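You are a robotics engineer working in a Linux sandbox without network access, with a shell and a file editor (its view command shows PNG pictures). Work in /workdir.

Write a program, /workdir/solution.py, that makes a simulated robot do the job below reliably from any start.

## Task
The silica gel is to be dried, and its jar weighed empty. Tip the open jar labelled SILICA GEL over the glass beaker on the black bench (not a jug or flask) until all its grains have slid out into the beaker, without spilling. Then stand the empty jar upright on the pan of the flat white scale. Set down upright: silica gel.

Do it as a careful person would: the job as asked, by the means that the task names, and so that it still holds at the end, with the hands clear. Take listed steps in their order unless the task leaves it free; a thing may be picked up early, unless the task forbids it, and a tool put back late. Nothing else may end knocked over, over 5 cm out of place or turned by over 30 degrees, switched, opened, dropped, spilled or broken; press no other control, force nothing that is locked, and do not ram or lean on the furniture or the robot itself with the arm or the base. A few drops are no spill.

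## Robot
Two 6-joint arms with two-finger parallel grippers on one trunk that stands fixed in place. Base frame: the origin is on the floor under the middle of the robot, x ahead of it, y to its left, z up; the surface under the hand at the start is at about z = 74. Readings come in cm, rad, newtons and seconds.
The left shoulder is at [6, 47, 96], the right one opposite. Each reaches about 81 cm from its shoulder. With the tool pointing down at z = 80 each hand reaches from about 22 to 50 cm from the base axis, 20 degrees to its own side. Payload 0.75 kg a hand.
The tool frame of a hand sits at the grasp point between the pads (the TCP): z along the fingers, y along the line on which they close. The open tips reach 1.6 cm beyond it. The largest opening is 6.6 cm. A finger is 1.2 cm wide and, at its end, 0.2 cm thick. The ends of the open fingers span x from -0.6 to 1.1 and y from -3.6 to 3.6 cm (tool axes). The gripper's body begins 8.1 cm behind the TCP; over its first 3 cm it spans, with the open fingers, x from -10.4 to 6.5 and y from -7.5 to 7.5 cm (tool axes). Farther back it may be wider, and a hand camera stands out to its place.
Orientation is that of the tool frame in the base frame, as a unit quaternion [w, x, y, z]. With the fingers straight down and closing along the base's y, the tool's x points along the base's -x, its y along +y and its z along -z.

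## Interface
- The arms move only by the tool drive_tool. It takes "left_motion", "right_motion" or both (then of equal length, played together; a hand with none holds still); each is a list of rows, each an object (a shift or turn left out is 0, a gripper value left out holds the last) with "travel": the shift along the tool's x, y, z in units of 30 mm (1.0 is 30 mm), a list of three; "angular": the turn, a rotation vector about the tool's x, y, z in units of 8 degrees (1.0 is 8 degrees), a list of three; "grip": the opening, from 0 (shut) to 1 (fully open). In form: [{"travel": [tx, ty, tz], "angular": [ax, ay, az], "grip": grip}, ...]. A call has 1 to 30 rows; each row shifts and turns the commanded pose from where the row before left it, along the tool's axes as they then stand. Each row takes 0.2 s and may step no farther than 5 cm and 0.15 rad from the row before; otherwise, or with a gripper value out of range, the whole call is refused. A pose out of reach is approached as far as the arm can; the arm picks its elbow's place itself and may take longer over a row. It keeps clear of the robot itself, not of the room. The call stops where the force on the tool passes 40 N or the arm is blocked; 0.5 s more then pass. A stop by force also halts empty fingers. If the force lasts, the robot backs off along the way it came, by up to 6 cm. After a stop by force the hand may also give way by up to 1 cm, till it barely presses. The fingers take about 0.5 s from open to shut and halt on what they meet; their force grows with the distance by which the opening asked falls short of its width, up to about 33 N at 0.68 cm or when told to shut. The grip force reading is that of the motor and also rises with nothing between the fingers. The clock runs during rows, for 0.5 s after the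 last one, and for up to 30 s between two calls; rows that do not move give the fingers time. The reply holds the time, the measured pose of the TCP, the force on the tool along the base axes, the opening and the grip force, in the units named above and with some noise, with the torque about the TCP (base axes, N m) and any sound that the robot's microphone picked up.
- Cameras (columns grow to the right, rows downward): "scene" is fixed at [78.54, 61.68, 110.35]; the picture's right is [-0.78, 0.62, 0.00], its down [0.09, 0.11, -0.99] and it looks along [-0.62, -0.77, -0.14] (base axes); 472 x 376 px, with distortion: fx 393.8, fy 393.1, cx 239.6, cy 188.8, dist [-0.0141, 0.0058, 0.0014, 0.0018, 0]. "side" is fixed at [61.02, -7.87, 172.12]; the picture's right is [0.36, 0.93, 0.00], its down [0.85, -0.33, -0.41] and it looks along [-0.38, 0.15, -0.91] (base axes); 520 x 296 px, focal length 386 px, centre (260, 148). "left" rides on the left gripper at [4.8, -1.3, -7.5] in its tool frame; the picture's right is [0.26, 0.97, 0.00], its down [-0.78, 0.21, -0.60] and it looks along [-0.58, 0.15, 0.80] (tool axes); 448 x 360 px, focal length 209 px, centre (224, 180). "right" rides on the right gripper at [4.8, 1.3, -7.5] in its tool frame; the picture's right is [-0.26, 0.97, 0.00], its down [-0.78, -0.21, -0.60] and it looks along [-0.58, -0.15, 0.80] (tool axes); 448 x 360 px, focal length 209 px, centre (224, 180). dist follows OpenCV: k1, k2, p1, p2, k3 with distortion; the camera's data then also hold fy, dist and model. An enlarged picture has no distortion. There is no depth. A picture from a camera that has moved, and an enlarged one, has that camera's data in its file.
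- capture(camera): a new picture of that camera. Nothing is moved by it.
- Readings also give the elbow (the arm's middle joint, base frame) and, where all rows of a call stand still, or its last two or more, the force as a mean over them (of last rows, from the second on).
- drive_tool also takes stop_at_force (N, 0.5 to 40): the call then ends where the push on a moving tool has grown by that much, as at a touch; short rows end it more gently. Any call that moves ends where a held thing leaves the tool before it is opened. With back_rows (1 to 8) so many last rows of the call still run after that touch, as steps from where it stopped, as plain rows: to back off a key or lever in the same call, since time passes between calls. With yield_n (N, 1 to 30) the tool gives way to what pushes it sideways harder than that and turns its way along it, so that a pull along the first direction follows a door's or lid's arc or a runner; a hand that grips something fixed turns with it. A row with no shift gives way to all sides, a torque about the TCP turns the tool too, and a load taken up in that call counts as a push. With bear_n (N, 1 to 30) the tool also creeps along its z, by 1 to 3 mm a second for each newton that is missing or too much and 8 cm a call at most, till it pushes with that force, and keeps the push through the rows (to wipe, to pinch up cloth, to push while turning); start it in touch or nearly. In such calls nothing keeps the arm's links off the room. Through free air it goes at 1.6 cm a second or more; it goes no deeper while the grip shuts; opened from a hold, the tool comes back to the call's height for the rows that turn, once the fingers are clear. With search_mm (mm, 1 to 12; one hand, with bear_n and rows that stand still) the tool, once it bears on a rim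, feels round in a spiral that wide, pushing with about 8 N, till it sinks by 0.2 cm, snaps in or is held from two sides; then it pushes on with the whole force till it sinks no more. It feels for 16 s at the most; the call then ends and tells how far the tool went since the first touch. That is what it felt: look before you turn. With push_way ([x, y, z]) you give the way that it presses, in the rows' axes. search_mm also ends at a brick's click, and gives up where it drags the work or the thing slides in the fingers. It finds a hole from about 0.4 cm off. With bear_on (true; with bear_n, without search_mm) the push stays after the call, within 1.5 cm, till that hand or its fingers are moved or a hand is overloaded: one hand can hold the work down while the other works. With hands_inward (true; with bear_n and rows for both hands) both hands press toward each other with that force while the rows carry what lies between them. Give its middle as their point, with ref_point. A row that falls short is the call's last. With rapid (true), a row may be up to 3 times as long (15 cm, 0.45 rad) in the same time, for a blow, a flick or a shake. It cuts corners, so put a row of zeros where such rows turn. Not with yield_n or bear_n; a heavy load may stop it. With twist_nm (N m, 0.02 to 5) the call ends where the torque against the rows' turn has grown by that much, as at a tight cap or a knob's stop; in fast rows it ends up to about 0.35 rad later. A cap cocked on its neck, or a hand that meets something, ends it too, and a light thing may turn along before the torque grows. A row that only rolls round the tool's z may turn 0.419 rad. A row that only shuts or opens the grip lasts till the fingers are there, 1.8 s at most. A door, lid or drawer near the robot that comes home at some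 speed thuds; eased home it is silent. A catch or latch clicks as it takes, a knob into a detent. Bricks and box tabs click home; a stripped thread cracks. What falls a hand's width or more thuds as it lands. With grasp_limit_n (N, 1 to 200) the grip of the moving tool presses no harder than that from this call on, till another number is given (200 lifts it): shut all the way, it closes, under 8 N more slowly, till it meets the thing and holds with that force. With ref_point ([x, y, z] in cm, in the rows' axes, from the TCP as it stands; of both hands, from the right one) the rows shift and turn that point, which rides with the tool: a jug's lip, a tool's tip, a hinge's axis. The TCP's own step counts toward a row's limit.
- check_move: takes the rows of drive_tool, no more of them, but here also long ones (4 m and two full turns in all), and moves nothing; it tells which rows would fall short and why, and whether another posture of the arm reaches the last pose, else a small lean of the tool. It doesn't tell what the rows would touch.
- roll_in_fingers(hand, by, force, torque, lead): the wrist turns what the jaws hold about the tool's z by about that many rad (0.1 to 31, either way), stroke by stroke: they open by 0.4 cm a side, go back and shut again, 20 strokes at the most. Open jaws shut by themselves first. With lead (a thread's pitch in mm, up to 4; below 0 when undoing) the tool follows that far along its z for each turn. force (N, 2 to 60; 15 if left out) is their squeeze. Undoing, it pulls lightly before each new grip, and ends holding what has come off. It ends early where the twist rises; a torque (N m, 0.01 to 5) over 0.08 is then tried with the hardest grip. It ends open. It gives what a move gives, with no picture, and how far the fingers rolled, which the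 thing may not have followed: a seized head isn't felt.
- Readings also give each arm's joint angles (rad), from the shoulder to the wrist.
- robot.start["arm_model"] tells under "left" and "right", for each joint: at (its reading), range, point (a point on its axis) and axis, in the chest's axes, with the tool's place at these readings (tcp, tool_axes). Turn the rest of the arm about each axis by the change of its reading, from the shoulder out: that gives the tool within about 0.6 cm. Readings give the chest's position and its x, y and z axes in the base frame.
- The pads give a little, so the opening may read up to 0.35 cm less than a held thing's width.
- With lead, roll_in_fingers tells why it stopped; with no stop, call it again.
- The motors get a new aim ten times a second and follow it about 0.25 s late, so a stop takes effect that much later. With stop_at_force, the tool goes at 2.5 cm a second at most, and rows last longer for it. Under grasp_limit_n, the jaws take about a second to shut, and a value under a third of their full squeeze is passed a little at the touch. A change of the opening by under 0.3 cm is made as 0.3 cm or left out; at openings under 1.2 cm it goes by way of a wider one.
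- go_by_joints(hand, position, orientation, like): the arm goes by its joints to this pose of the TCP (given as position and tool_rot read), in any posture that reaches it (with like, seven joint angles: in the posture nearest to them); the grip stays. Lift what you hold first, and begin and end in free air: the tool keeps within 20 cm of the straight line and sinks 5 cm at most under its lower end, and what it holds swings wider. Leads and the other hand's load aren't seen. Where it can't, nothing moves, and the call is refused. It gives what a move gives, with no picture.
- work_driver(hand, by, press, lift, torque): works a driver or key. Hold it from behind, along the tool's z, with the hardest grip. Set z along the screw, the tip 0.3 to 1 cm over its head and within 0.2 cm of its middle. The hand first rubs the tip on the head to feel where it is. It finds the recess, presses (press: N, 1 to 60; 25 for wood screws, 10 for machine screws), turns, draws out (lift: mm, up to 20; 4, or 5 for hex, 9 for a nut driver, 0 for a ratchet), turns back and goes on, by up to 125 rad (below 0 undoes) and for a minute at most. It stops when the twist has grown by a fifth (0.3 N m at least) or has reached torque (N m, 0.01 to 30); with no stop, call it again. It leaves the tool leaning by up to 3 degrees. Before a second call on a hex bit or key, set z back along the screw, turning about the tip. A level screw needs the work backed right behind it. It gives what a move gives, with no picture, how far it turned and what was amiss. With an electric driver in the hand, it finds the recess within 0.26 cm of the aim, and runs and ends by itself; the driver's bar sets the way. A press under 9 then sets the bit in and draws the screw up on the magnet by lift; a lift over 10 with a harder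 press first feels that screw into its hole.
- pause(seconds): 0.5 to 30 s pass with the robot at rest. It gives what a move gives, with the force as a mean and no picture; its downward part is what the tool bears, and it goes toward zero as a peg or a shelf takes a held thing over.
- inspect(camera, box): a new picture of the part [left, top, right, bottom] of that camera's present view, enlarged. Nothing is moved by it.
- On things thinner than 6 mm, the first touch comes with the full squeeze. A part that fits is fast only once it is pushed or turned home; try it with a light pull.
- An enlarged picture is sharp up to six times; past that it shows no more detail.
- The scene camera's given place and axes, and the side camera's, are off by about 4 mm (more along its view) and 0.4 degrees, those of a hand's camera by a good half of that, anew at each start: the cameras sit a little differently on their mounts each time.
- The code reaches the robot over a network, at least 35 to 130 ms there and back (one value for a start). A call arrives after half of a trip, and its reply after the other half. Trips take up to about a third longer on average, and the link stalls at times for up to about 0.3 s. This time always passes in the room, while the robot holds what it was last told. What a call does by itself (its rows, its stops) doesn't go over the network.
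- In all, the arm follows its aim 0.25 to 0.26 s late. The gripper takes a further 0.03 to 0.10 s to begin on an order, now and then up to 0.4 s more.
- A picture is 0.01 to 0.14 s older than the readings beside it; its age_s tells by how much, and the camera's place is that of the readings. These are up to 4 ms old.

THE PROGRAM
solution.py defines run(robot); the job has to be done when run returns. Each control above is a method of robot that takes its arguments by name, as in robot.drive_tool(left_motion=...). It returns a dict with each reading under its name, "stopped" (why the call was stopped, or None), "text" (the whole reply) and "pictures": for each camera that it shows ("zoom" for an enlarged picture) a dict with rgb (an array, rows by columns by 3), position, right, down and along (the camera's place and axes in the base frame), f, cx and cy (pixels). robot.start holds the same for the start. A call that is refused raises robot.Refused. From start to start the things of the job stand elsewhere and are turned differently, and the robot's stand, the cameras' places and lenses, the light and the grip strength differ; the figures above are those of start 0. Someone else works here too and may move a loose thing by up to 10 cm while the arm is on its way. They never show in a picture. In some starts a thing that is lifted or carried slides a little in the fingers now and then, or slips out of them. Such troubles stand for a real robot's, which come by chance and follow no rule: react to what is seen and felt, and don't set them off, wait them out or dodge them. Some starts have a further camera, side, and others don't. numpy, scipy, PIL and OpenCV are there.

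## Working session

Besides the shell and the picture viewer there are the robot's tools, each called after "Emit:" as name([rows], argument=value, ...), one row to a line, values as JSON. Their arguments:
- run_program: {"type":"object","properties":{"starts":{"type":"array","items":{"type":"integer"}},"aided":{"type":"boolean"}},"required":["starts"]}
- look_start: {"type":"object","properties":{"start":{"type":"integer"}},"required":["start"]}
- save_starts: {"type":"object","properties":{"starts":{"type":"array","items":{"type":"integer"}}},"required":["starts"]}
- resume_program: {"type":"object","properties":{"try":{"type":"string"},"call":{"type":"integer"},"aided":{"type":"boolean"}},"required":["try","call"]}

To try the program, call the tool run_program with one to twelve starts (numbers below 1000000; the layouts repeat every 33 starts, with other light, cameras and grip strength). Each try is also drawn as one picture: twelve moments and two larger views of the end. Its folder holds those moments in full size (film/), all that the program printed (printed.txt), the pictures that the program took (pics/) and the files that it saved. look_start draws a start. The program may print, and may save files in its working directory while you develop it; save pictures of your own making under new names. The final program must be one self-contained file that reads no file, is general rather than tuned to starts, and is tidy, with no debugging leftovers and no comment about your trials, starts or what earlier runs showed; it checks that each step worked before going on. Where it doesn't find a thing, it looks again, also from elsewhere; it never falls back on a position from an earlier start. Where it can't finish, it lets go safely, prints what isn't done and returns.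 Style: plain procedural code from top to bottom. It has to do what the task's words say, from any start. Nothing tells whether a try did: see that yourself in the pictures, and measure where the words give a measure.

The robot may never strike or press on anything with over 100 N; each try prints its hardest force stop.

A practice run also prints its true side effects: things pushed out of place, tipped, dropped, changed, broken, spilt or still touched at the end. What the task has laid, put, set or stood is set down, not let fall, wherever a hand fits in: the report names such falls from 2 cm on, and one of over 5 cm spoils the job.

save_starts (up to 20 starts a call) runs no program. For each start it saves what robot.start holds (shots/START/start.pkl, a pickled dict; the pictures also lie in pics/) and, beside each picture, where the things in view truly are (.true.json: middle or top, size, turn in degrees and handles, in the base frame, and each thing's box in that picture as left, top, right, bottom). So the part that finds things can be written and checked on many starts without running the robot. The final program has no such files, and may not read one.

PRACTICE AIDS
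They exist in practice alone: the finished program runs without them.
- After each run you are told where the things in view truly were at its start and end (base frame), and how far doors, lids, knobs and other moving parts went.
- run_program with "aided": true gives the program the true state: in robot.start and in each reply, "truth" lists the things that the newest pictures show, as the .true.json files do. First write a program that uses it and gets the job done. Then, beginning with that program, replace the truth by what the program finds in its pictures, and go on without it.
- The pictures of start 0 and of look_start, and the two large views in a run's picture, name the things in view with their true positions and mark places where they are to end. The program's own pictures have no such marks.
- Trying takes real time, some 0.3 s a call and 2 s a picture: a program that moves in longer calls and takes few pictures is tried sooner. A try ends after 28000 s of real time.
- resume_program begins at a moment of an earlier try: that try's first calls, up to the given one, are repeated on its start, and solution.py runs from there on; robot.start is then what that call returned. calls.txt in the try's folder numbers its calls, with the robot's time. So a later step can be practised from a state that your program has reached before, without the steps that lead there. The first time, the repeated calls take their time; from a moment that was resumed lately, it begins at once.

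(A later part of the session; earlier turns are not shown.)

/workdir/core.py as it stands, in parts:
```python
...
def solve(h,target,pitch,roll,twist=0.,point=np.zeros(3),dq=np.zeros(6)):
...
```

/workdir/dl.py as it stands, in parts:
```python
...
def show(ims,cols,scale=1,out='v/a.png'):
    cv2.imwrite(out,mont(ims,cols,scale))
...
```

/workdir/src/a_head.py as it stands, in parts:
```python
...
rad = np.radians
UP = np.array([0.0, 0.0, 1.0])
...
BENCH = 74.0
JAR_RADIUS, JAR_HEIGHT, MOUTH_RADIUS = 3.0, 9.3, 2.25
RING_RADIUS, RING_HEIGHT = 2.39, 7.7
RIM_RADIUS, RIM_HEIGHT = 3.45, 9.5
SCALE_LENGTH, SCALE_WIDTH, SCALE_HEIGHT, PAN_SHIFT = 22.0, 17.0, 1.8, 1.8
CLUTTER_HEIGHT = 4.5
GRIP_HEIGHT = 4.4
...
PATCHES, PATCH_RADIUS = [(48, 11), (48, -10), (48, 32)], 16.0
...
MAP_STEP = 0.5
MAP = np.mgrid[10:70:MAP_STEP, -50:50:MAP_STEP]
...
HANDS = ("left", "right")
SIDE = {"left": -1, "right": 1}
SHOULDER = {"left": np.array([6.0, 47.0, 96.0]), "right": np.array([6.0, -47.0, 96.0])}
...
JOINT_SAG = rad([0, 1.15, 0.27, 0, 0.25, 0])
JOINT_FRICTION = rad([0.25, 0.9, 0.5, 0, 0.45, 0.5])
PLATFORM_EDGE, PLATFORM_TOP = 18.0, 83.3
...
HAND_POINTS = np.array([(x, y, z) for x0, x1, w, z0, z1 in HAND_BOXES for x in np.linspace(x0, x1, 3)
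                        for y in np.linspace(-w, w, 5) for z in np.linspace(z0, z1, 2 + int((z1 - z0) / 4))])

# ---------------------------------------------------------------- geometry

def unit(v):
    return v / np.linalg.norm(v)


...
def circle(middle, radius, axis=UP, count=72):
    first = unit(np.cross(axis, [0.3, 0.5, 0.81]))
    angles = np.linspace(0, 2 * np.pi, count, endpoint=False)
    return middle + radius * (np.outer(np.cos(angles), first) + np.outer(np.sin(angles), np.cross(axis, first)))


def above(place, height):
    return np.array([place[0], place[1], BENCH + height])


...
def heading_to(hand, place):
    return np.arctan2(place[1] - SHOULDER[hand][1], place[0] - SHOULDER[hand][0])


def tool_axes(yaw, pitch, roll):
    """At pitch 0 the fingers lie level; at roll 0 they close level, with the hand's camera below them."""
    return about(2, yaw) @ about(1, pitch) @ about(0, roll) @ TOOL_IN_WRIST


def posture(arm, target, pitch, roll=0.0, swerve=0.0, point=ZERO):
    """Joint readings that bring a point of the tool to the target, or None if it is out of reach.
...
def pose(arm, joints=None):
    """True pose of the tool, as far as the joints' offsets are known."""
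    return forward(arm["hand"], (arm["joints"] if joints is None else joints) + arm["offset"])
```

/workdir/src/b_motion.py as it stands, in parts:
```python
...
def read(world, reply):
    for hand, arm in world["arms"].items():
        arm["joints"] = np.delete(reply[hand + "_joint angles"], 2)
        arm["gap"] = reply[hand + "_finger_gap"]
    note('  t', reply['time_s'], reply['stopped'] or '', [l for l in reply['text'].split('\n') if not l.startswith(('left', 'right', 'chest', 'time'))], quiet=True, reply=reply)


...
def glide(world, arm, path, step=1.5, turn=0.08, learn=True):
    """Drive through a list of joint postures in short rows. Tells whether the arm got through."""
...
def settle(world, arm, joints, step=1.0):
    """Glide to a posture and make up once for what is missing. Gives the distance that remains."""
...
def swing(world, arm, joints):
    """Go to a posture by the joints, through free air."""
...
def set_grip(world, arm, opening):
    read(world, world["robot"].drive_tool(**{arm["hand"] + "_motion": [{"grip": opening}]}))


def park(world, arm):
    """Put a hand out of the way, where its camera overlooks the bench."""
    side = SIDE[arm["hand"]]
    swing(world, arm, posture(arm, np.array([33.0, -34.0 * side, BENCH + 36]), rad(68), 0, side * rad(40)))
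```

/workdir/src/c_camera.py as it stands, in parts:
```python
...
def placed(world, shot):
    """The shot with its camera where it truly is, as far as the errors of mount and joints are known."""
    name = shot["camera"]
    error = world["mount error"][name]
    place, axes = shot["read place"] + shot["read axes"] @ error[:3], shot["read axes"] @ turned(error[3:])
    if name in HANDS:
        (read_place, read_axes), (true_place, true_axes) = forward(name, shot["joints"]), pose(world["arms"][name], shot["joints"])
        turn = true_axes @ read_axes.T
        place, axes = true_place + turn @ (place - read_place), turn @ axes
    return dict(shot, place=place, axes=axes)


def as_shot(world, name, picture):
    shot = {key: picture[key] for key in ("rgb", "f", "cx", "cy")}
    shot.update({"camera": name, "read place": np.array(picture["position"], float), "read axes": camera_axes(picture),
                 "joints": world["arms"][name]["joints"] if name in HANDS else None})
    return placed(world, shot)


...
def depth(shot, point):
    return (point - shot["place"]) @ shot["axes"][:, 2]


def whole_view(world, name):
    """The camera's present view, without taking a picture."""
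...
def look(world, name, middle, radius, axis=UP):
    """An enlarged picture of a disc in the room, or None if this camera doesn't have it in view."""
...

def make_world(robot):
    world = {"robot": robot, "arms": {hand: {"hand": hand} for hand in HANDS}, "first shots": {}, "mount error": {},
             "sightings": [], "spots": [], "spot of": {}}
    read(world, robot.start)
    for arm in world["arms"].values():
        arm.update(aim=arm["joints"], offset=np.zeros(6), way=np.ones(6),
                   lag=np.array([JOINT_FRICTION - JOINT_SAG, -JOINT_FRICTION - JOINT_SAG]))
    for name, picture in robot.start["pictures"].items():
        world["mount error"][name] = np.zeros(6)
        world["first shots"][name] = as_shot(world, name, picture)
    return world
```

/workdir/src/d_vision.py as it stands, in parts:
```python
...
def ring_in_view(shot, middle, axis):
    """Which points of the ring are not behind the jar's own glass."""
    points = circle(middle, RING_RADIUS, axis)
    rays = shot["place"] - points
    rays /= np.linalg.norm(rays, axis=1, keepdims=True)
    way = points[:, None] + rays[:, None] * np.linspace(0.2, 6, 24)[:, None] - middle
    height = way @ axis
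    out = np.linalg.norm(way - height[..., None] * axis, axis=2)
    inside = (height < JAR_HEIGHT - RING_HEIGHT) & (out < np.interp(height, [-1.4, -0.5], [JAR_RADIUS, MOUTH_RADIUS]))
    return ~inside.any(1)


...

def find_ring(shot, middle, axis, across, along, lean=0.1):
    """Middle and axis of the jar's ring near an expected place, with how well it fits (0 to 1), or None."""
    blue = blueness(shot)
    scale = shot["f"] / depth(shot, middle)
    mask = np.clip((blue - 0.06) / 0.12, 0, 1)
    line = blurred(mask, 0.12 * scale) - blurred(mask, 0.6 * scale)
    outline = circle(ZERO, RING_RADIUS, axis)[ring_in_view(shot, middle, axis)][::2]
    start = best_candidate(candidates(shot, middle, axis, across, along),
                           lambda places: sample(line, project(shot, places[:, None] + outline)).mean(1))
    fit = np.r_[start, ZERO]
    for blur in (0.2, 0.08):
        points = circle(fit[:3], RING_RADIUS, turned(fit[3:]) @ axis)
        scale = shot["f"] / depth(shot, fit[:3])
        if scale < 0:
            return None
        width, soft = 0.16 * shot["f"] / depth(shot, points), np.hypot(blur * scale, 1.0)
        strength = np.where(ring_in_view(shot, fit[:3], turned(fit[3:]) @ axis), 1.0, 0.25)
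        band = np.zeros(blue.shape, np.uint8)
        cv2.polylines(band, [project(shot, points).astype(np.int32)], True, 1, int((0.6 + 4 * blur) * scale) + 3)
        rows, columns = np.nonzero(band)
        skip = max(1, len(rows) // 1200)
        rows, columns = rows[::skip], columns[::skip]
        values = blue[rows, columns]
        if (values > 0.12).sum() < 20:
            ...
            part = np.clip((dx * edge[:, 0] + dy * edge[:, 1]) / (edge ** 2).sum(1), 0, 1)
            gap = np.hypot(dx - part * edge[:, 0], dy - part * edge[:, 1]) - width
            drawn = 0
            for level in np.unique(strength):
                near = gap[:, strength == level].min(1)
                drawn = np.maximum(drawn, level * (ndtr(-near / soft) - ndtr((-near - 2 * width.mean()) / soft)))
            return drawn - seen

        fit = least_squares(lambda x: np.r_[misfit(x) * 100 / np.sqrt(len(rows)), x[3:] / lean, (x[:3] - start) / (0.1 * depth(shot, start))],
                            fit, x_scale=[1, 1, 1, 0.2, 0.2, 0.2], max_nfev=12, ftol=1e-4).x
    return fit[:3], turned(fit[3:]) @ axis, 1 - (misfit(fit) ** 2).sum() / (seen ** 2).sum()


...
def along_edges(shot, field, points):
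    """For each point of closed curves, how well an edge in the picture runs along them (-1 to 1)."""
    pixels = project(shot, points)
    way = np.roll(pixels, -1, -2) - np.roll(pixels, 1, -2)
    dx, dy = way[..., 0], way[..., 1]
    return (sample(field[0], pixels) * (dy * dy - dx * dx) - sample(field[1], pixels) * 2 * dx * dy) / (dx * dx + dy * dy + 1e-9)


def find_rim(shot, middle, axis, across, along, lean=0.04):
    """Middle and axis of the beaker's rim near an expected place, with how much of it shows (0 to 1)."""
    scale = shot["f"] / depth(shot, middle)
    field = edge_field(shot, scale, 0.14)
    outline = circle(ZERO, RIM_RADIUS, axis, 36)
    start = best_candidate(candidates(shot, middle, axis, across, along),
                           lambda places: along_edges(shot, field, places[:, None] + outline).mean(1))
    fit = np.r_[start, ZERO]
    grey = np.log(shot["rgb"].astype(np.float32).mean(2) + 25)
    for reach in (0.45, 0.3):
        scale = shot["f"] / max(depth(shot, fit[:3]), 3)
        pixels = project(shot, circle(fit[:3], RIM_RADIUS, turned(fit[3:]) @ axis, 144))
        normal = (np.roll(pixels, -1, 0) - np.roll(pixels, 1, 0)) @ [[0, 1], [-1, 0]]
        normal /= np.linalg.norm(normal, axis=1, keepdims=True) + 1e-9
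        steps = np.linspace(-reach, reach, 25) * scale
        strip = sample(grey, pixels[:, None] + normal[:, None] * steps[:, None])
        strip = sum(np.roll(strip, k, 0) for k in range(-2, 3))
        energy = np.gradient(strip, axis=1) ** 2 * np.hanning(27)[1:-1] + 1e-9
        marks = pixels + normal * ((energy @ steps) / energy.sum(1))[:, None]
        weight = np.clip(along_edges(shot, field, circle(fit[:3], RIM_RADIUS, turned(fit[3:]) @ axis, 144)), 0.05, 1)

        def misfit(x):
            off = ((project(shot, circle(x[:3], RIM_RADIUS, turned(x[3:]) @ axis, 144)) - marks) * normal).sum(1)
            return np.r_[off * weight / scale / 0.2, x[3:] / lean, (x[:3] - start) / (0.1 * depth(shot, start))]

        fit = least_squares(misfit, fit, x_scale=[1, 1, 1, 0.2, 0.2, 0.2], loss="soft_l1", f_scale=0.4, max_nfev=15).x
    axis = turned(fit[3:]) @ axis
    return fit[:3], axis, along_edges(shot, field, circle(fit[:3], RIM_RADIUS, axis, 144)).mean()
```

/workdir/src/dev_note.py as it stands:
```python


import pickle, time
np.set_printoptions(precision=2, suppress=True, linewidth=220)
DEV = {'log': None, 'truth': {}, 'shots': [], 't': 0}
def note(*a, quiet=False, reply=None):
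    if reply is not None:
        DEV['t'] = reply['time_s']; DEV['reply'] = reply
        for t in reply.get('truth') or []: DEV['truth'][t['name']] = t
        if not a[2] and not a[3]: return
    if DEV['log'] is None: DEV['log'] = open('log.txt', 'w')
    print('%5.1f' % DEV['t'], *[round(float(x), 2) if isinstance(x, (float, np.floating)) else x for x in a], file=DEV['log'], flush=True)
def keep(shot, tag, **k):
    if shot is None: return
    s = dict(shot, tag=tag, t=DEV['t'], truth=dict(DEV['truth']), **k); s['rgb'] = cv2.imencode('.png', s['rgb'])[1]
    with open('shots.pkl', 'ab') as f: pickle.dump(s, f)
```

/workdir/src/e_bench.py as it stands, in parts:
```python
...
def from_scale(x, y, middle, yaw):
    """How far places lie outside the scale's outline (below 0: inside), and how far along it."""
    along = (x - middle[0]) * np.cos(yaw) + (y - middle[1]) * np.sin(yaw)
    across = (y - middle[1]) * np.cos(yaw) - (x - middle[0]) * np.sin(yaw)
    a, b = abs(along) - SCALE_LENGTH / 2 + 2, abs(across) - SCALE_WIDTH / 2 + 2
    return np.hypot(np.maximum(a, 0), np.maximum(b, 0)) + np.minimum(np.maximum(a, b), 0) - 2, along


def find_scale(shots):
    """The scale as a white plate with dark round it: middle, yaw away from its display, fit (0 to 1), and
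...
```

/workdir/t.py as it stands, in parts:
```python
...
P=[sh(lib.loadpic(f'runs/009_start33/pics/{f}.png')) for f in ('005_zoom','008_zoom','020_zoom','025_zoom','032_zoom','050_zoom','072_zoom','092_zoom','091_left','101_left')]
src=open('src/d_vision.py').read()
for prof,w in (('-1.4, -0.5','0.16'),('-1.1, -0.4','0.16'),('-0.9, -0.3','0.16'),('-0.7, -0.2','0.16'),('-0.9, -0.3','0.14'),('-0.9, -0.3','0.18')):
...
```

```bash
cd /workdir && sed -i 's/\[-1.4, -0.5\]/[-0.85, -0.27]/; s/0.16 \* shot\["f"\]/0.15 * shot["f"]/' src/d_vision.py && python3 - <<'E'
s=open('src/c_camera.py').read()
s=s[:s.index('def make_world')].rstrip()+'\n'
s=s.replace('error = world["mount error"][name]','error = world["state"][SLOT[name + " camera"]]')
open('src/c_camera.py','w').write(s)
s=open('src/b_motion.py').read()
s=s.replace('''        arm["joints"] = np.delete(reply[hand + "_joint angles"], 2)
''','''        joints = np.delete(reply[hand + "_joint angles"], 2)
        world["spread"][SLOT[hand], SLOT[hand]] += np.diag(OFFSET_DRIFT ** 2 * abs(joints - arm.get("joints", joints)))
        arm["joints"] = joints
''')
open('src/b_motion.py','w').write(s)
s=open('src/a_head.py').read()
s=s.replace('''

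# ---------------------------------------------------------------- geometry''','''
# What is estimated from the pictures: joint offsets, camera errors, where jar and beaker stand, and
# how the jar sits in the hand (its ring in tool axes, its pitch and its lean toward a finger).
SLOT = {"left": slice(0, 6), "right": slice(6, 12), "left camera": slice(12, 18), "right camera": slice(18, 24),
        "scene camera": slice(24, 30), "side camera": slice(30, 36), "jar": slice(36, 38), "beaker": slice(38, 40),
        "held": slice(40, 45)}
FIRST_SPREAD = np.r_[np.tile(rad([2.5, 2.5, 2.5, 3, 4, 3]), 2), np.tile([0.22] * 3 + [rad(0.25)] * 3, 2),
                     np.tile([0.4, 0.4, 0.7] + [rad(0.4)] * 3, 2), [3.0] * 4, [1.0, 0.1, 1.0, 0.12, 0.03]]
OFFSET_DRIFT = rad(0.3)
SURPRISE = 25.0

# The way in to a standing jar, as distances behind and above the place of the grip.
WAY_IN = [(6.0, 10.0), (4.5, 6.5), (3.3, 1.5), (0.0, 0.0)]
POUR_TILT = rad(155)


# ---------------------------------------------------------------- geometry''')
open('src/a_head.py','w').write(s)
s=open('src/d_vision.py').read()
s=s.replace('def find_rim(shot, middle, axis, across, along, lean=0.04):','def find_rim(shot, middle, axis, across, along, jar):')
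s=s.replace('''                           lambda places: along_edges(shot, field, places[:, None] + outline).mean(1))''','''                           lambda places: along_edges(shot, field, places[:, None] + outline).mean(1)
                           - (np.linalg.norm(places[:, :2] - jar, axis=1) < 5.5))''')
s=s.replace("x[3:] / lean, (x[:3] - start) / (0.1 * depth(shot, start))]\n\n        fit = least_squares(misfit","x[3:] / 0.04, (x[:3] - start) / (0.1 * depth(shot, start))]\n\n        fit = least_squares(misfit")
s=s.replace('def find_ring(shot, middle, axis, across, along, lean=0.1):','def find_ring(shot, middle, axis, across, along):').replace('x[3:] / lean','x[3:] / 0.12')
open('src/d_vision.py','w').write(s)
s=open('src/e_bench.py').read()
s+='''

def map_bench(world, cameras):
    """Find the scale, and take whatever else is white near it for something in the way."""
    shots = [shot for shot in (look(world, name, above((36, -8), 0), 36) for name in cameras) if shot]
    for shot in shots: keep(shot, 'bench')
    if not shots:
        return False
    middle, yaw, fit, white = find_scale(shots)
    note('scale', middle, np.degrees(yaw), fit, 'true', DEV['truth'].get('bench scale', {}).get('centre'))
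    if fit < 0.4:
        return False
    world["scale"] = middle, yaw
    clutter = (white > 0.6) & (from_scale(*MAP, middle, yaw)[0] > 1.5)
    for thing in ("jar", "beaker"):
        place = world["state"][SLOT[thing]]
        clutter &= np.hypot(MAP[0] - place[0], MAP[1] - place[1]) > 4.6
    world["room"] = MAP_STEP * distance_transform_edt(~cv2.erode(clutter.astype(np.uint8), np.ones((2, 2))).astype(bool))
    np.save('room%d.npy' % DEV['t'], world["room"])
    return True


def pan_middle(world):
    middle, yaw = world["scale"]
    return middle + PAN_SHIFT * np.array([np.cos(yaw), np.sin(yaw)])


def floor_at(world, place):
    """Height over the bench of what a thing stands on there."""
    return SCALE_HEIGHT if "scale" in world and from_scale(*place[:2], *world["scale"])[0] < 0 else 0.0


def clearance(world, points):
    """The least distance of these points from the bench, the robot's platform and the things."""
    x, y, height = points[:, 0], points[:, 1], points[:, 2] - BENCH
    room = map_coordinates(world["room"], [(x - MAP[0][0, 0]) / MAP_STEP, (y - MAP[1][0, 0]) / MAP_STEP], order=1, mode="nearest")
    blocks = [(x - PLATFORM_EDGE, PLATFORM_TOP - BENCH), (from_scale(x, y, *world["scale"])[0], SCALE_HEIGHT), (room, CLUTTER_HEIGHT),
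              (np.linalg.norm(points[:, :2] - world["state"][SLOT["beaker"]], axis=1) - RIM_RADIUS - 0.8, RIM_HEIGHT + 0.4)]
    return min(height.min(), *(np.hypot(np.maximum(beside, 0), np.maximum(height - top, 0)).min() for beside, top in blocks))


def hand_clearance(world, arm, joints):
    place, axes = pose(arm, joints)
    return clearance(world, place + HAND_POINTS @ axes.T)
'''
open('src/e_bench.py','w').write(s)
E
cat > src/f_track.py <<'E'


# ---------------------------------------------------------------- keeping track of the things

def make_world(robot):
    state = np.zeros(len(FIRST_SPREAD))
    world = {"robot": robot, "state": state, "spread": np.diag(FIRST_SPREAD ** 2), "holder": None, "found": set(),
             "arms": {hand: {"hand": hand, "offset": state[SLOT[hand]], "way": np.ones(6), "practised": False, "parked": False,
                             "lag": np.array([JOINT_FRICTION - JOINT_SAG, -JOINT_FRICTION - JOINT_SAG])} for hand in HANDS}}
    read(world, robot.start)
    for arm in world["arms"].values():
        arm["aim"] = arm["joints"]
    pictures = robot.start["pictures"]
    world["cameras"] = [name for name in ("side", "scene", "right", "left") if name in pictures and name not in DEV['hide']]
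    world["first shots"] = {name: as_shot(world, name, pictures[name]) for name in world["cameras"]}
    return world


def others(world, arm):
    return [name for name in world["cameras"] if name != arm["hand"]]


def in_hand(world):
    """The held jar in tool axes: the middle of its ring, its axis and its pitch."""
    x, y, z, pitch, lean = world["state"][SLOT["held"]]
    return np.array([x, y, z]), unit(np.array([-np.cos(pitch), lean, -np.sin(pitch)])), pitch


def expected(world, thing):
    """Middle and axis of the circle by which the thing is known."""
    if thing == "held":
        (place, axes), (ring, axis, _) = pose(world["holder"]), in_hand(world)
        return place + axes @ ring, axes @ axis
    place = world["state"][SLOT[thing]]
    return above(place, RIM_HEIGHT if thing == "beaker" else world["jar floor"] + RING_HEIGHT), UP


def in_camera(world, shot, thing):
    shot, (middle, axis) = placed(world, shot), expected(world, thing)
    return (middle - shot["place"]) @ shot["axes"], axis @ shot["axes"]


def slopes(world, function):
    """A function's value at the present estimate, and its derivatives by each estimated number."""
    value, columns = function(), []
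    for k in range(len(world["state"])):
        world["state"][k] += 1e-5
        columns.append((function() - value) / 1e-5)
        world["state"][k] -= 1e-5
    return value, np.array(columns).T


def misfit_of(world, sighting):
    """By how many of its own standard errors a sighting differs from the estimate."""
    (middle, axis), seen = in_camera(world, sighting["shot"], sighting["thing"]), sighting["middle"]
    far = np.linalg.norm(seen)
    rough = 1 + 8 * max(0.0, (0.65 if sighting["thing"] == "beaker" else 0.88) - sighting["fit"])
    aside = 0.1 + 0.003 * far if sighting["shot"]["camera"] in HANDS else 0.05 + 0.0012 * far
    away, lean = (0.1 + 0.025 * far, 0.1) if sighting["thing"] == "beaker" else (0.12 + 0.012 * far, 0.045)
    return np.r_[(unit(middle) * far - seen) / aside, (np.linalg.norm(middle) - far) / away, (axis - sighting["axis"]) / lean] / rough


def surprise(world, sighting):
    error, slope = slopes(world, lambda: misfit_of(world, sighting))
    return error @ np.linalg.solve(slope @ world["spread"] @ slope.T + np.eye(len(error)), error)


def take_in(world, sighting):
    """One update of an iterated Kalman filter."""
    state, spread, before = world["state"], world["spread"], world["state"].copy()
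    for _ in range(2):
        error, slope = slopes(world, lambda: misfit_of(world, sighting))
        gain = spread @ slope.T @ np.linalg.inv(slope @ spread @ slope.T + np.eye(len(error)))
        state[:] = before - gain @ (error + slope @ (before - state))
    spread -= gain @ slope @ spread
    spread[:] = (spread + spread.T) / 2


def loosen(world, thing, values=None):
    """Forget how well the thing's place was known."""
    slot = SLOT[thing]
    world["spread"][slot], world["spread"][:, slot] = 0, 0
    world["spread"][slot, slot] = np.diag(FIRST_SPREAD[slot] ** 2)
    if values is not None:
        world["state"][slot] = values
    if thing == "jar":
        world["jar floor"] = floor_at(world, world["state"][slot])


def sight(world, name, thing, least_reach=2.5):
    """Look for the thing round its expected place with one camera."""
    view = whole_view(world, name)
    slope = slopes(world, lambda: in_camera(world, view, thing)[0])[1]
    doubt = slope @ world["spread"] @ slope.T
    middle, axis = expected(world, thing)
    across = max(least_reach, min(10.0, 1.5 + 2.2 * np.sqrt(np.linalg.eigvalsh(doubt)[-1])))
    along = min(6.0, 0.2 + 2.2 * np.sqrt((axis @ view["axes"]) @ doubt @ (axis @ view["axes"])))
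    shot = look(world, name, middle, across + 3, axis)
    if shot is None:
        return None
    if thing == "beaker":
        jar = world["state"][SLOT["jar"]] if "jar" in world["found"] else np.full(2, np.inf)
        found = find_rim(shot, middle, axis, across, along, jar)
    else:
        found = find_ring(shot, middle, axis, across, along)
    keep(shot, thing, found=found, middle=middle, axis=axis, across=across, along=along)
    if found is None or found[2] < (0.5 if thing == "beaker" else 0.68) or found[1] @ axis < 0.85:
        note('   ', name, thing, 'nothing', found[2] if found else None, across, along)
        return None
    return {"shot": shot, "thing": thing, "fit": found[2], "place": found[0],
            "middle": (found[0] - shot["place"]) @ shot["axes"], "axis": found[1] @ shot["axes"]}


def observe(world, thing, cameras):
    """Look at the thing where it should be, and improve all estimates. Gives the number of good views."""
    if thing == "held":
        loosen(world, thing)
    sightings = [s for s in (sight(world, name, thing) for name in cameras) if s]
    if 2 * sum(surprise(world, s) > SURPRISE for s in sightings) >= len(sightings) > 0:
        note('    LOOSEN', thing)
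        loosen(world, thing)
    good = 0
    for sighting in sorted(sightings, key=lambda s: -s["fit"]):
        note('   ', sighting['shot']['camera'], thing, 'fit', sighting['fit'], 'surprise', surprise(world, sighting), sighting['place'])
        if surprise(world, sighting) < SURPRISE:
            take_in(world, sighting)
            good += 1
    report(world, thing, good)
    return good


def search(world, thing, cameras):
    """Look for the jar or the beaker all over the bench, first where it last was."""
    last = [world["state"][SLOT[thing]].copy()] if world["state"][SLOT[thing]].any() else []
    world["found"].discard(thing)
    for patch in last + PATCHES:
        for name in cameras:
            loosen(world, thing, patch)
            world["spread"][SLOT[thing], SLOT[thing]] = 0
            sighting = sight(world, name, thing, PATCH_RADIUS)
            if sighting is None:
                continue
            loosen(world, thing, sighting["place"][:2])
            before = world["state"].copy(), world["spread"].copy()
            if observe(world, thing, cameras) >= min(2, len(cameras) - 1):
                world["found"].add(thing)
                return True
            world["state"][:], world["spread"][:] = before
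    loosen(world, thing, last[0] if last else 0)
    return False


def locate(world, thing, cameras):
    """Confirm where the jar or the beaker stands; search if it isn't there."""
    return (thing in world["found"] and observe(world, thing, cameras) > 0) or search(world, thing, cameras)
E
cat >> src/dev_note.py <<'E'
DEV['hide'] = []
def report(world, thing, good):
    m, a = expected(world, thing); t = DEV['truth'].get('lab beaker' if thing == 'beaker' else 'silica gel jar')
    c = m - a * (4.75 if thing == 'beaker' else 3.05)
    note('  =', thing, good, c, 'tilt %.0f' % np.degrees(np.arccos(a[2])), *(('ERR', c - t['centre'], 'tilt', t['tilt']) if t else ()), *(('in hand', world['state'][40:43], np.degrees(world['state'][43:45])) if thing == 'held' else ()))
E
cat > src/g_job.py <<'E'


# ---------------------------------------------------------------- planning

def foot_at_grip(pitch):
    """Where the jar's foot is in tool axes after a grip at this pitch."""
    return GRIP_HEIGHT * np.array([np.cos(pitch), 0, np.sin(pitch)])


def foot_in_hand(world):
    ring, axis, _ = in_hand(world)
    return ring - RING_HEIGHT * axis


def on_the_way(arm, way, place, back, up):
    """The posture with the jar's foot, real or to be, that far behind and above its place."""
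    yaw = heading_to(arm["hand"], place) + way["swerve"]
    target = place + up * UP - back * np.array([np.cos(yaw), np.sin(yaw), 0])
    return posture(arm, target, way["pitch"], 0, way["swerve"], way["foot"])


def best_way(world, arm, place, pitches, foot=None):
    """The way to a jar standing at this place that keeps the hand clearest of everything, or None."""
    best = None
    for k, pitch in enumerate(pitches):
        for swerve in (0, -15, 15, -25, 25, -35, -45, -55, -65, -80):
            way = {"pitch": pitch, "swerve": SIDE[arm["hand"]] * rad(swerve), "foot": foot_at_grip(pitch) if foot is None else foot}
            path = [on_the_way(arm, way, place, *point) for point in [(WAY_IN[0][0], 16)] + WAY_IN]
            if any(joints is None for joints in path):
                continue
            room = min(hand_clearance(world, arm, joints) for joints in path)
            way["merit"] = min(room, 1.7) - 0.003 * abs(swerve) - 0.25 * k
            if room > 0.5 and (best is None or way["merit"] > best["merit"]):
                best = way
    return best


def way_to_pan(world, arm, pitch, foot):
    """A place on the pan, as near to its middle as the arm allows, and the way to it; or None."""
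    middle = above(pan_middle(world), SCALE_HEIGHT)
    for short in (0.0, 1.2, 2.4):
        place = middle + short * unit((SHOULDER[arm["hand"]] - middle) * [1, 1, 0])
        way = best_way(world, arm, place, pitch + rad([0, 3, -3, 6, -6]), foot)
        if way and way["merit"] > 0.2 * (2.4 - short):
            return place, way
    return None


def pour_posture(world, arm, ring, axis, part, lift=0.0):
    """The posture at this part (0 to 1) of the turn from upright to fully tipped, and the jar's tilt in it.

    The lowest point of the mouth stays just short of the beaker's middle, as low as the hand allows.
    """
    pitch = np.arctan2(-axis[2], -axis[0])
    last = np.clip(np.pi - POUR_TILT - pitch - rad(2), rad(-8), rad(10))
    pitch, roll = pitch + (last - pitch) * part ** 2, SIDE[arm["hand"]] * rad(167) * part
    beaker = world["state"][SLOT["beaker"]]
    axes = tool_axes(heading_to(arm["hand"], beaker), pitch, roll)
    upright = axes @ axis
    ahead = unit(upright * [1, 1, 0] + 0.05 * SIDE[arm["hand"]] * axes[:, 1] * [1, 1, 0] * (part < 0.3))
    tilt = np.arccos(upright[2])
    lip = ring + (JAR_HEIGHT - RING_HEIGHT) * axis + MOUTH_RADIUS * (ahead * upright[2] - UP * np.sin(tilt)) @ axes
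    height = RIM_HEIGHT + np.interp(tilt, rad([0, 50, 90, 105, 118]), [13, 10, 4.2, 3.2, 2.0]) + lift
    return posture(arm, above(beaker, height) - 1.2 * ahead, pitch, roll, 0, lip), tilt


def can_pour(world, arm, ring, axis):
    steps = [pour_posture(world, arm, ring, axis, part) for part in (0, 0.3, 0.6, 0.8, 1)]
    return all(joints is not None for joints, _ in steps) and steps[-1][1] > POUR_TILT - rad(7)


def choose_grip(world, place, poured):
    """The hand and the way to take the jar at this place, best such that it can do all that is left."""
    best = None
    for arm in world["arms"].values():
        for pitch in rad([26, 32, 45]):
            way = best_way(world, arm, place, [pitch])
            if way is None:
                continue
            axis = -unit(way["foot"])
            ring = way["foot"] + RING_HEIGHT * axis
            pours = poured or can_pour(world, arm, ring, axis)
            places = way_to_pan(world, arm, pitch, way["foot"]) is not None
            way.update(arm=arm, useful=places if poured else pours)
            way["merit"] += 2 * way["useful"] + 0.6 * places + 0.3 * arm["practised"] - 1.5 * pitch
            if best is None or way["merit"] > best["merit"]:
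                best = way
    return best


def free_place(world, arm, poured):
    """A near place on the bench to stand the jar on, where it can be gripped better, and the way to it."""
    here, pitch = pose(arm)[0], in_hand(world)[2]
    places = [above((x, y), 0) for x in range(36, 53, 4) for y in range(-10, 31, 4)]
    for useful in (True, False):
        for place in sorted(places, key=lambda p: np.linalg.norm(p - here)):
            if clearance(world, circle(place + 1.7 * UP, JAR_RADIUS + 1.5, count=16)) < 1.5:
                continue
            way = best_way(world, arm, place, pitch + rad([0, 3, -3, 6, -6]), foot_in_hand(world))
            grip = way and choose_grip(world, place, poured)
            if grip and (grip["useful"] or not useful):
                return place, way
    return None


# ---------------------------------------------------------------- the steps of the job

def jar_place(world):
    return above(world["state"][SLOT["jar"]], world["jar floor"])


def view_from(world, arm, place, height, back, pitch, roll):
    """Take a hand to where its camera looks down on a place."""
    toward = unit((above(place, 0) - SHOULDER[arm["hand"]]) * [1, 1, 0])
    for more in (0, 5, 10, 15):
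        joints = posture(arm, above(place, height) - (back + more) * toward, pitch, roll)
        if joints is not None:
            return swing(world, arm, joints)
    return False


def survey(world):
    """Find jar, beaker and scale, from further places if one of them doesn't show."""
    cameras = world["cameras"]
    for turn in range(4):
        for arm in world["arms"].values():
            park(world, arm)
        if turn:
            arm = world["arms"]["right" if turn == 2 else "left"]
            view_from(world, arm, PATCHES[turn - 1], 36, 16, rad(22), SIDE[arm["hand"]] * rad(160))
        if ("scale" in world or map_bench(world, [name for name in cameras if name not in HANDS]) or True) \
                and locate(world, "jar", cameras) and locate(world, "beaker", cameras) and map_bench(world, cameras):
            return True
    return False


def pick(world, poured):
    """Grip the jar from the side and lift it a little. Gives the arm that holds it, or None."""
    way = choose_grip(world, jar_place(world), poured)
    if way is None:
        return None
    arm, cameras = way["arm"], world["cameras"]
    for other in world["arms"].values():
        if other is not arm:
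            park(world, other)
    # Close views from two postures show how the joints are off, before the hand goes near anything.
    if not arm["practised"]:
        view_from(world, arm, world["state"][SLOT["beaker"]], 25, 7, rad(22), SIDE[arm["hand"]] * rad(160))
        observe(world, "jar", cameras)
        observe(world, "beaker", cameras)
    view_from(world, arm, jar_place(world), 21, 11, rad(55), 0)
    arm["practised"] = True
    if not (locate(world, "jar", cameras) and locate(world, "beaker", cameras)):
        return None
    way = choose_grip(world, jar_place(world), poured)
    if way is None or way["arm"] is not arm:
        return None
    note('grip', arm['hand'], np.degrees([way['pitch'], way['swerve']]), way['merit'], way['useful'], 'offsets', np.degrees(arm['offset']))
    planned = world["state"][SLOT["jar"]].copy(), world["state"][SLOT["beaker"]].copy()
    swing(world, arm, on_the_way(arm, way, jar_place(world), WAY_IN[0][0], 16))
    for k, point in enumerate(WAY_IN):
        joints = on_the_way(arm, way, jar_place(world), *point)
        fine = joints is not None and settle(world, arm, joints, 1.5 if k < 2 else 0.8) < 0.8
        note('way in', point, pose(arm)[0] - pose(arm, joints)[0], arm['joints'], DEV['reply'][arm['hand'] + '_force'])
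        if fine and k < 2:
            fine = observe(world, "jar", cameras if k == 0 else [arm["hand"]]) > 0 and locate(world, "beaker", others(world, arm))
            fine = fine and all(np.linalg.norm(world["state"][SLOT[thing]] - place) < 1.5 for thing, place in zip(("jar", "beaker"), planned))
        if not fine:
            back_out(world, arm, way, above(planned[0], world["jar floor"]), k)
            return None
    set_grip(world, arm, 0)
    note('gap', arm['gap'], DEV['truth'].get('silica gel jar'))
    if not 5.2 < arm["gap"] < 6.25:
        set_grip(world, arm, 1)
        back_out(world, arm, way, jar_place(world), len(WAY_IN))
        return None
    place, axes = pose(arm)
    ring, axis = (expected(world, "jar")[0] - place) @ axes, UP @ axes
    world["holder"] = arm
    world["found"].discard("jar")
    loosen(world, "held", [ring[0], 0, ring[2], np.arctan2(-axis[2], -axis[0]), 0])
    path = [on_the_way(arm, way, jar_place(world), 0, up) for up in (3, 7, 12)]
    glide(world, arm, [joints for joints in path if joints is not None], 1.2)
    return arm


def back_out(world, arm, way, place, reached):
    """Leave by the way in, from the point of it that was reached."""
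    points = WAY_IN[:reached][::-1][:3 if reached < len(WAY_IN) else None] + [(WAY_IN[0][0], 17)]
    path = [on_the_way(arm, way, place, *point) for point in points]
    glide(world, arm, [joints for joints in path if joints is not None], 1.2)


def still_held(world, arm, cameras):
    """Whether the jar is in the fingers; measures anew how it sits there."""
    if arm["gap"] > 3.5:
        observe(world, "held", cameras)
        return True
    print("The jar has slipped out of the fingers.")
    loosen(world, "jar", expected(world, "held")[0][:2])
    world["holder"] = None
    return False


def firmly_held(world, arm):
    """Whether the fingers are on the straight part of the jar and near its widest."""
    ring, axis, _ = in_hand(world)
    return arm["gap"] > 5.2 and 1.3 < ring @ axis < 6.0 and np.linalg.norm(ring - (ring @ axis) * axis) < 2.0


def tip_through(world, arm, parts, turn, lift=0.0):
    ring, axis, _ = in_hand(world)
    path = [pour_posture(world, arm, ring, axis, part, lift)[0] for part in parts]
    done = all(joints is not None for joints in path) and glide(world, arm, path, 1.2, turn)
    note('tip', parts[-1], done, pose(arm)[0] - pose(arm, path[-1])[0], arm['joints'], 'room', min(hand_clearance(world, arm, q) for q in path if q is not None)); report(world, 'held', '-')
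    return done


def part_at(world, arm, tilt):
    ring, axis, _ = in_hand(world)
    parts = np.linspace(0, 1, 21)
    return np.interp(tilt, [pour_posture(world, arm, ring, axis, part)[1] for part in parts], parts)


def pour(world, arm):
    """Tip the jar over the beaker and bring it upright again. Tells whether it was fully tipped."""
    cameras = world["cameras"]
    if not (locate(world, "beaker", others(world, arm)) and can_pour(world, arm, *in_hand(world)[:2])):
        return False
    swing(world, arm, pour_posture(world, arm, *in_hand(world)[:2], 0, 2)[0])
    keep(look(world, arm['hand'], expected(world, 'held')[0] - 7 * expected(world, 'held')[1], 3.5, expected(world, 'held')[1]), 'full')
    # No grain leaves a jar that is only level, so the aim is checked there.
    level = part_at(world, arm, rad(92))
    reached, fine = level, tip_through(world, arm, np.linspace(0, level, 8), 0.1)
    for _ in range(4):
        fine = fine and still_held(world, arm, cameras) and firmly_held(world, arm) and locate(world, "beaker", cameras)
        joints = pour_posture(world, arm, *in_hand(world)[:2], level)[0]
        fine = fine and joints is not None
        if not fine or np.linalg.norm(pose(arm, joints)[0] - pose(arm)[0]) < 1.0:
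            break
        tip_through(world, arm, [level], 0.1, 1.5)
        settle(world, arm, joints)
    else:
        fine = False
    for part in (part_at(world, arm, rad(112)), part_at(world, arm, rad(130)), 1.0):
        if fine:
            fine = tip_through(world, arm, np.linspace(reached, part, 5), 0.035) and still_held(world, arm, cameras if part < 1 else [])
            keep(look(world, 'scene', expected(world, 'beaker')[0] + UP, 9), 'pour')
            reached = part
    if fine:
        fine = tip_through(world, arm, [1.0, 0.95, 1.0, 0.95, 1.0], 0.1)
        read(world, world["robot"].pause(seconds=1.5))
    if arm["gap"] > 3.5:
        tip_through(world, arm, np.linspace(reached, 0, 12), 0.12, 1.5)
        keep(look(world, arm['hand'], expected(world, 'held')[0] - 7 * expected(world, 'held')[1], 3.5, expected(world, 'held')[1]), 'empty')
    return fine


def set_down(world, arm, place, way):
    """Lower the jar till it stands, open the fingers and leave. Tells whether it was let go there."""
    high = on_the_way(arm, way, place, 0, BENCH + RIM_HEIGHT + 3 - place[2])
    if high is not None:
        swing(world, arm, high)
    for up in (4.0, 2.0):
        joints = on_the_way(arm, way, place, 0, up)
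        if joints is None:
            return False
        pitch = in_hand(world)[2]
        settle(world, arm, joints, 1.2)
        if not still_held(world, arm, world["cameras"]):
            return False
        way = dict(way, foot=foot_in_hand(world), pitch=way["pitch"] + in_hand(world)[2] - pitch)
    # The soft arm stays behind its command once the jar bears on something.
    for up in np.arange(0.4, -3.0, -0.6):
        joints = on_the_way(arm, way, place, 0, up)
        if joints is None:
            break
        glide(world, arm, [joints], 0.4, learn=False)
        short = (pose(arm)[0] - pose(arm, joints)[0])[2]
        note('down', up, pose(arm)[0] - pose(arm, joints)[0], DEV['reply'][arm['hand'] + '_force'], DEV['truth'].get('silica gel jar'))
        if short > 0.7:
            break
    touch, axes = pose(arm)
    foot = touch + axes @ way["foot"]
    if foot[2] > place[2] + 1.5:
        return False
    joints = on_the_way(arm, way, foot, 0, -0.1)
    if joints is not None:
        glide(world, arm, [joints], 0.5, learn=False)
    set_grip(world, arm, 1)
    note('open', pose(arm)[0] - touch, DEV['truth'].get('silica gel jar'))
    world["holder"] = None
    loosen(world, "jar", foot[:2])
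    world["found"].add("jar")
    back_out(world, arm, way, foot, len(WAY_IN) - 1)
    note('left', DEV['truth'].get('silica gel jar'))
    return True


def on_pan(world):
    place = world["state"][SLOT["jar"]]
    return world["jar floor"] > 0 and np.linalg.norm(place - pan_middle(world)) < 3.6


def run(robot):
    world = make_world(robot)
    poured = done = False
    for _ in range(8):
        if world["holder"] is None:
            for arm in world["arms"].values():
                if arm["gap"] < 6.3:
                    set_grip(world, arm, 1)
            if not survey(world):
                break
            done = poured and on_pan(world)
            if done:
                break
            if pick(world, poured) is None:
                continue
        arm = world["holder"]
        if not still_held(world, arm, world["cameras"]):
            continue
        if not poured and firmly_held(world, arm):
            poured = pour(world, arm)
            if not still_held(world, arm, world["cameras"]):
                continue
        goal = None
        if poured:
            map_bench(world, others(world, arm))
            goal = way_to_pan(world, arm, in_hand(world)[2], foot_in_hand(world))
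        goal = goal or free_place(world, arm, poured)
        note('goal', goal)
        if goal:
            set_down(world, arm, *goal)
    note('offsets', np.degrees(world['state'][:12]))
    keep(look(world, 'scene', expected(world, 'beaker')[0] - 4 * UP, 9), 'end'); keep(look(world, world['cameras'][0], expected(world, 'beaker')[0] - 4 * UP, 12), 'end'); keep(look(world, 'right', jar_place(world) + 2 * UP, 7), 'end'); keep(look(world, world['cameras'][0], above(world['scale'][0], 2), 12), 'end')
    print("done" if done else "Not done.")
E
python3 - <<'E'
s=open('/workdir/src/b_motion.py').read()
s=s[:s.index('def park')]+'''def park(world, arm):
    """Put a hand out of the way, where its camera overlooks the bench."""
    side = SIDE[arm["hand"]]
    joints = posture(arm, np.array([33.0, -34.0 * side, BENCH + 36]), rad(68), 0, side * rad(40))
    if abs(joints - arm["joints"]).max() > 0.2:
        swing(world, arm, joints)
'''
open('/workdir/src/b_motion.py','w').write(s)
E
sed -i 's/, "parked": False,/,/' src/f_track.py
cat > build.sh <<'E'
cd /workdir; cat src/a_head.py src/dev_note.py src/b_motion.py src/c_camera.py src/d_vision.py src/e_bench.py src/f_track.py src/g_job.py > solution.py
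[ -n "$1" ] && echo "$1" >> solution.py
python3 -m pyflakes solution.py 2>/dev/null; python3 -c "import ast;ast.parse(open('solution.py').read())"
E
sh build.sh
```

```text
(no output)
```

Emit:
run_program(starts=[33], aided=true)

```text
start 33: the program ran to its end; ended at 111 s after 135 calls; force stops 0; side effects: none; picture: runs/013_start33/film.png
truly, at the start (base frame, cm): silica gel jar middle [48.4, 5.0, 78.6], turned 153.0 degrees; lab beaker middle [44.8, 18.5, 78.7], turned 144.0 degrees; bench scale pan top [32.3, -17.0, 75.8], turned -90.0 degrees; bench scale middle [30.5, -17.0, 74.9], turned -90.0 degrees; bench scale tare button middle [21.9, -22.5, 75.9], slid to -0.0 (shut 0.0, open 0.2); lab thermometer middle [21.0, 30.0, 74.5], turned -90.0 degrees; soapy water tray middle [47.8, -20.0, 76.1], turned -90.0 degrees
truly, at the end (base frame, cm): silica gel jar middle [32.4, -17.1, 80.4], turned 65.0 degrees; lab beaker middle [44.8, 18.5, 78.7], turned 144.0 degrees; bench scale pan top [32.3, -17.0, 75.8], turned -90.0 degrees; measuring jug middle [54.0, -45.0, 81.2], turned -70.0 degrees; front organiser lid middle [59.7, 47.7, 89.6], turned to -0.0 degrees (shut 0.0, open 100.0); bench scale tare button middle [21.9, -22.5, 75.9], slid to -0.0 (shut 0.0, open 0.2); lab thermometer middle [21.0, 30.0, 74.5], turned -90.0 degrees; lid middle [49.0, 56.0, 82.9], turned -90.0 degrees; bench scale middle [30.5, -17.0, 74.9], turned -90.0 degrees; water jug middle [28.5, -64.5, 84.5], turned -140.0 degrees; soapy water tray middle [47.8, -20.0, 76.1], turned -90.0 degrees; slit foam collar middle [66.5, -18.6, 90.7]; second organiser lid middle [65.4, 47.7, 89.6], turned to -0.0 degrees (shut 0.0, open 100.0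); silica sand jar middle [49.0, 56.0, 78.6], turned -90.0 degrees; foam pad middle [66.2, -18.4, 88.2]; ultrasonic cleaner lid middle [66.2, -19.6, 86.7], turned to -0.0 degrees (shut 0.0, open 100.0)
truly, parts that move: bench scale tare button slides from 0 (shut) to 2 (open) mm: -0 at the start, -0 to -0 on the way, -0 at the end; front organiser lid turns from 0 (shut) to 100 (open) degrees: -0 at the start, -0 to -0 on the way, -0 at the end; second organiser lid turns from 0 (shut) to 100 (open) degrees: -0 at the start, -0 to -0 on the way, -0 at the end; ultrasonic cleaner lid turns from 0 (shut) to 100 (open) degrees: -0 at the start, -0 to -0 on the way, -0 at the end; ultrasonic cleaner start key slides from 0 (shut) to 2 (open) mm: -0 at the start, -0 to -0 on the way, -0 at the end; spare valve knob turns from 0 (shut) to 180 (open) degrees: -0 at the start, -0 to -0 on the way, -0 at the end; third organiser lid turns from 0 (shut) to 100 (open) degrees: -0 at the start, -0 to -0 on the way, -0 at the end
solution.py:377: RuntimeWarning: Mean of empty slice.
  lambda places: sample(line, project(shot, places[:, None] + outline)).mean(1))
  ret = um.true_divide(
done
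```

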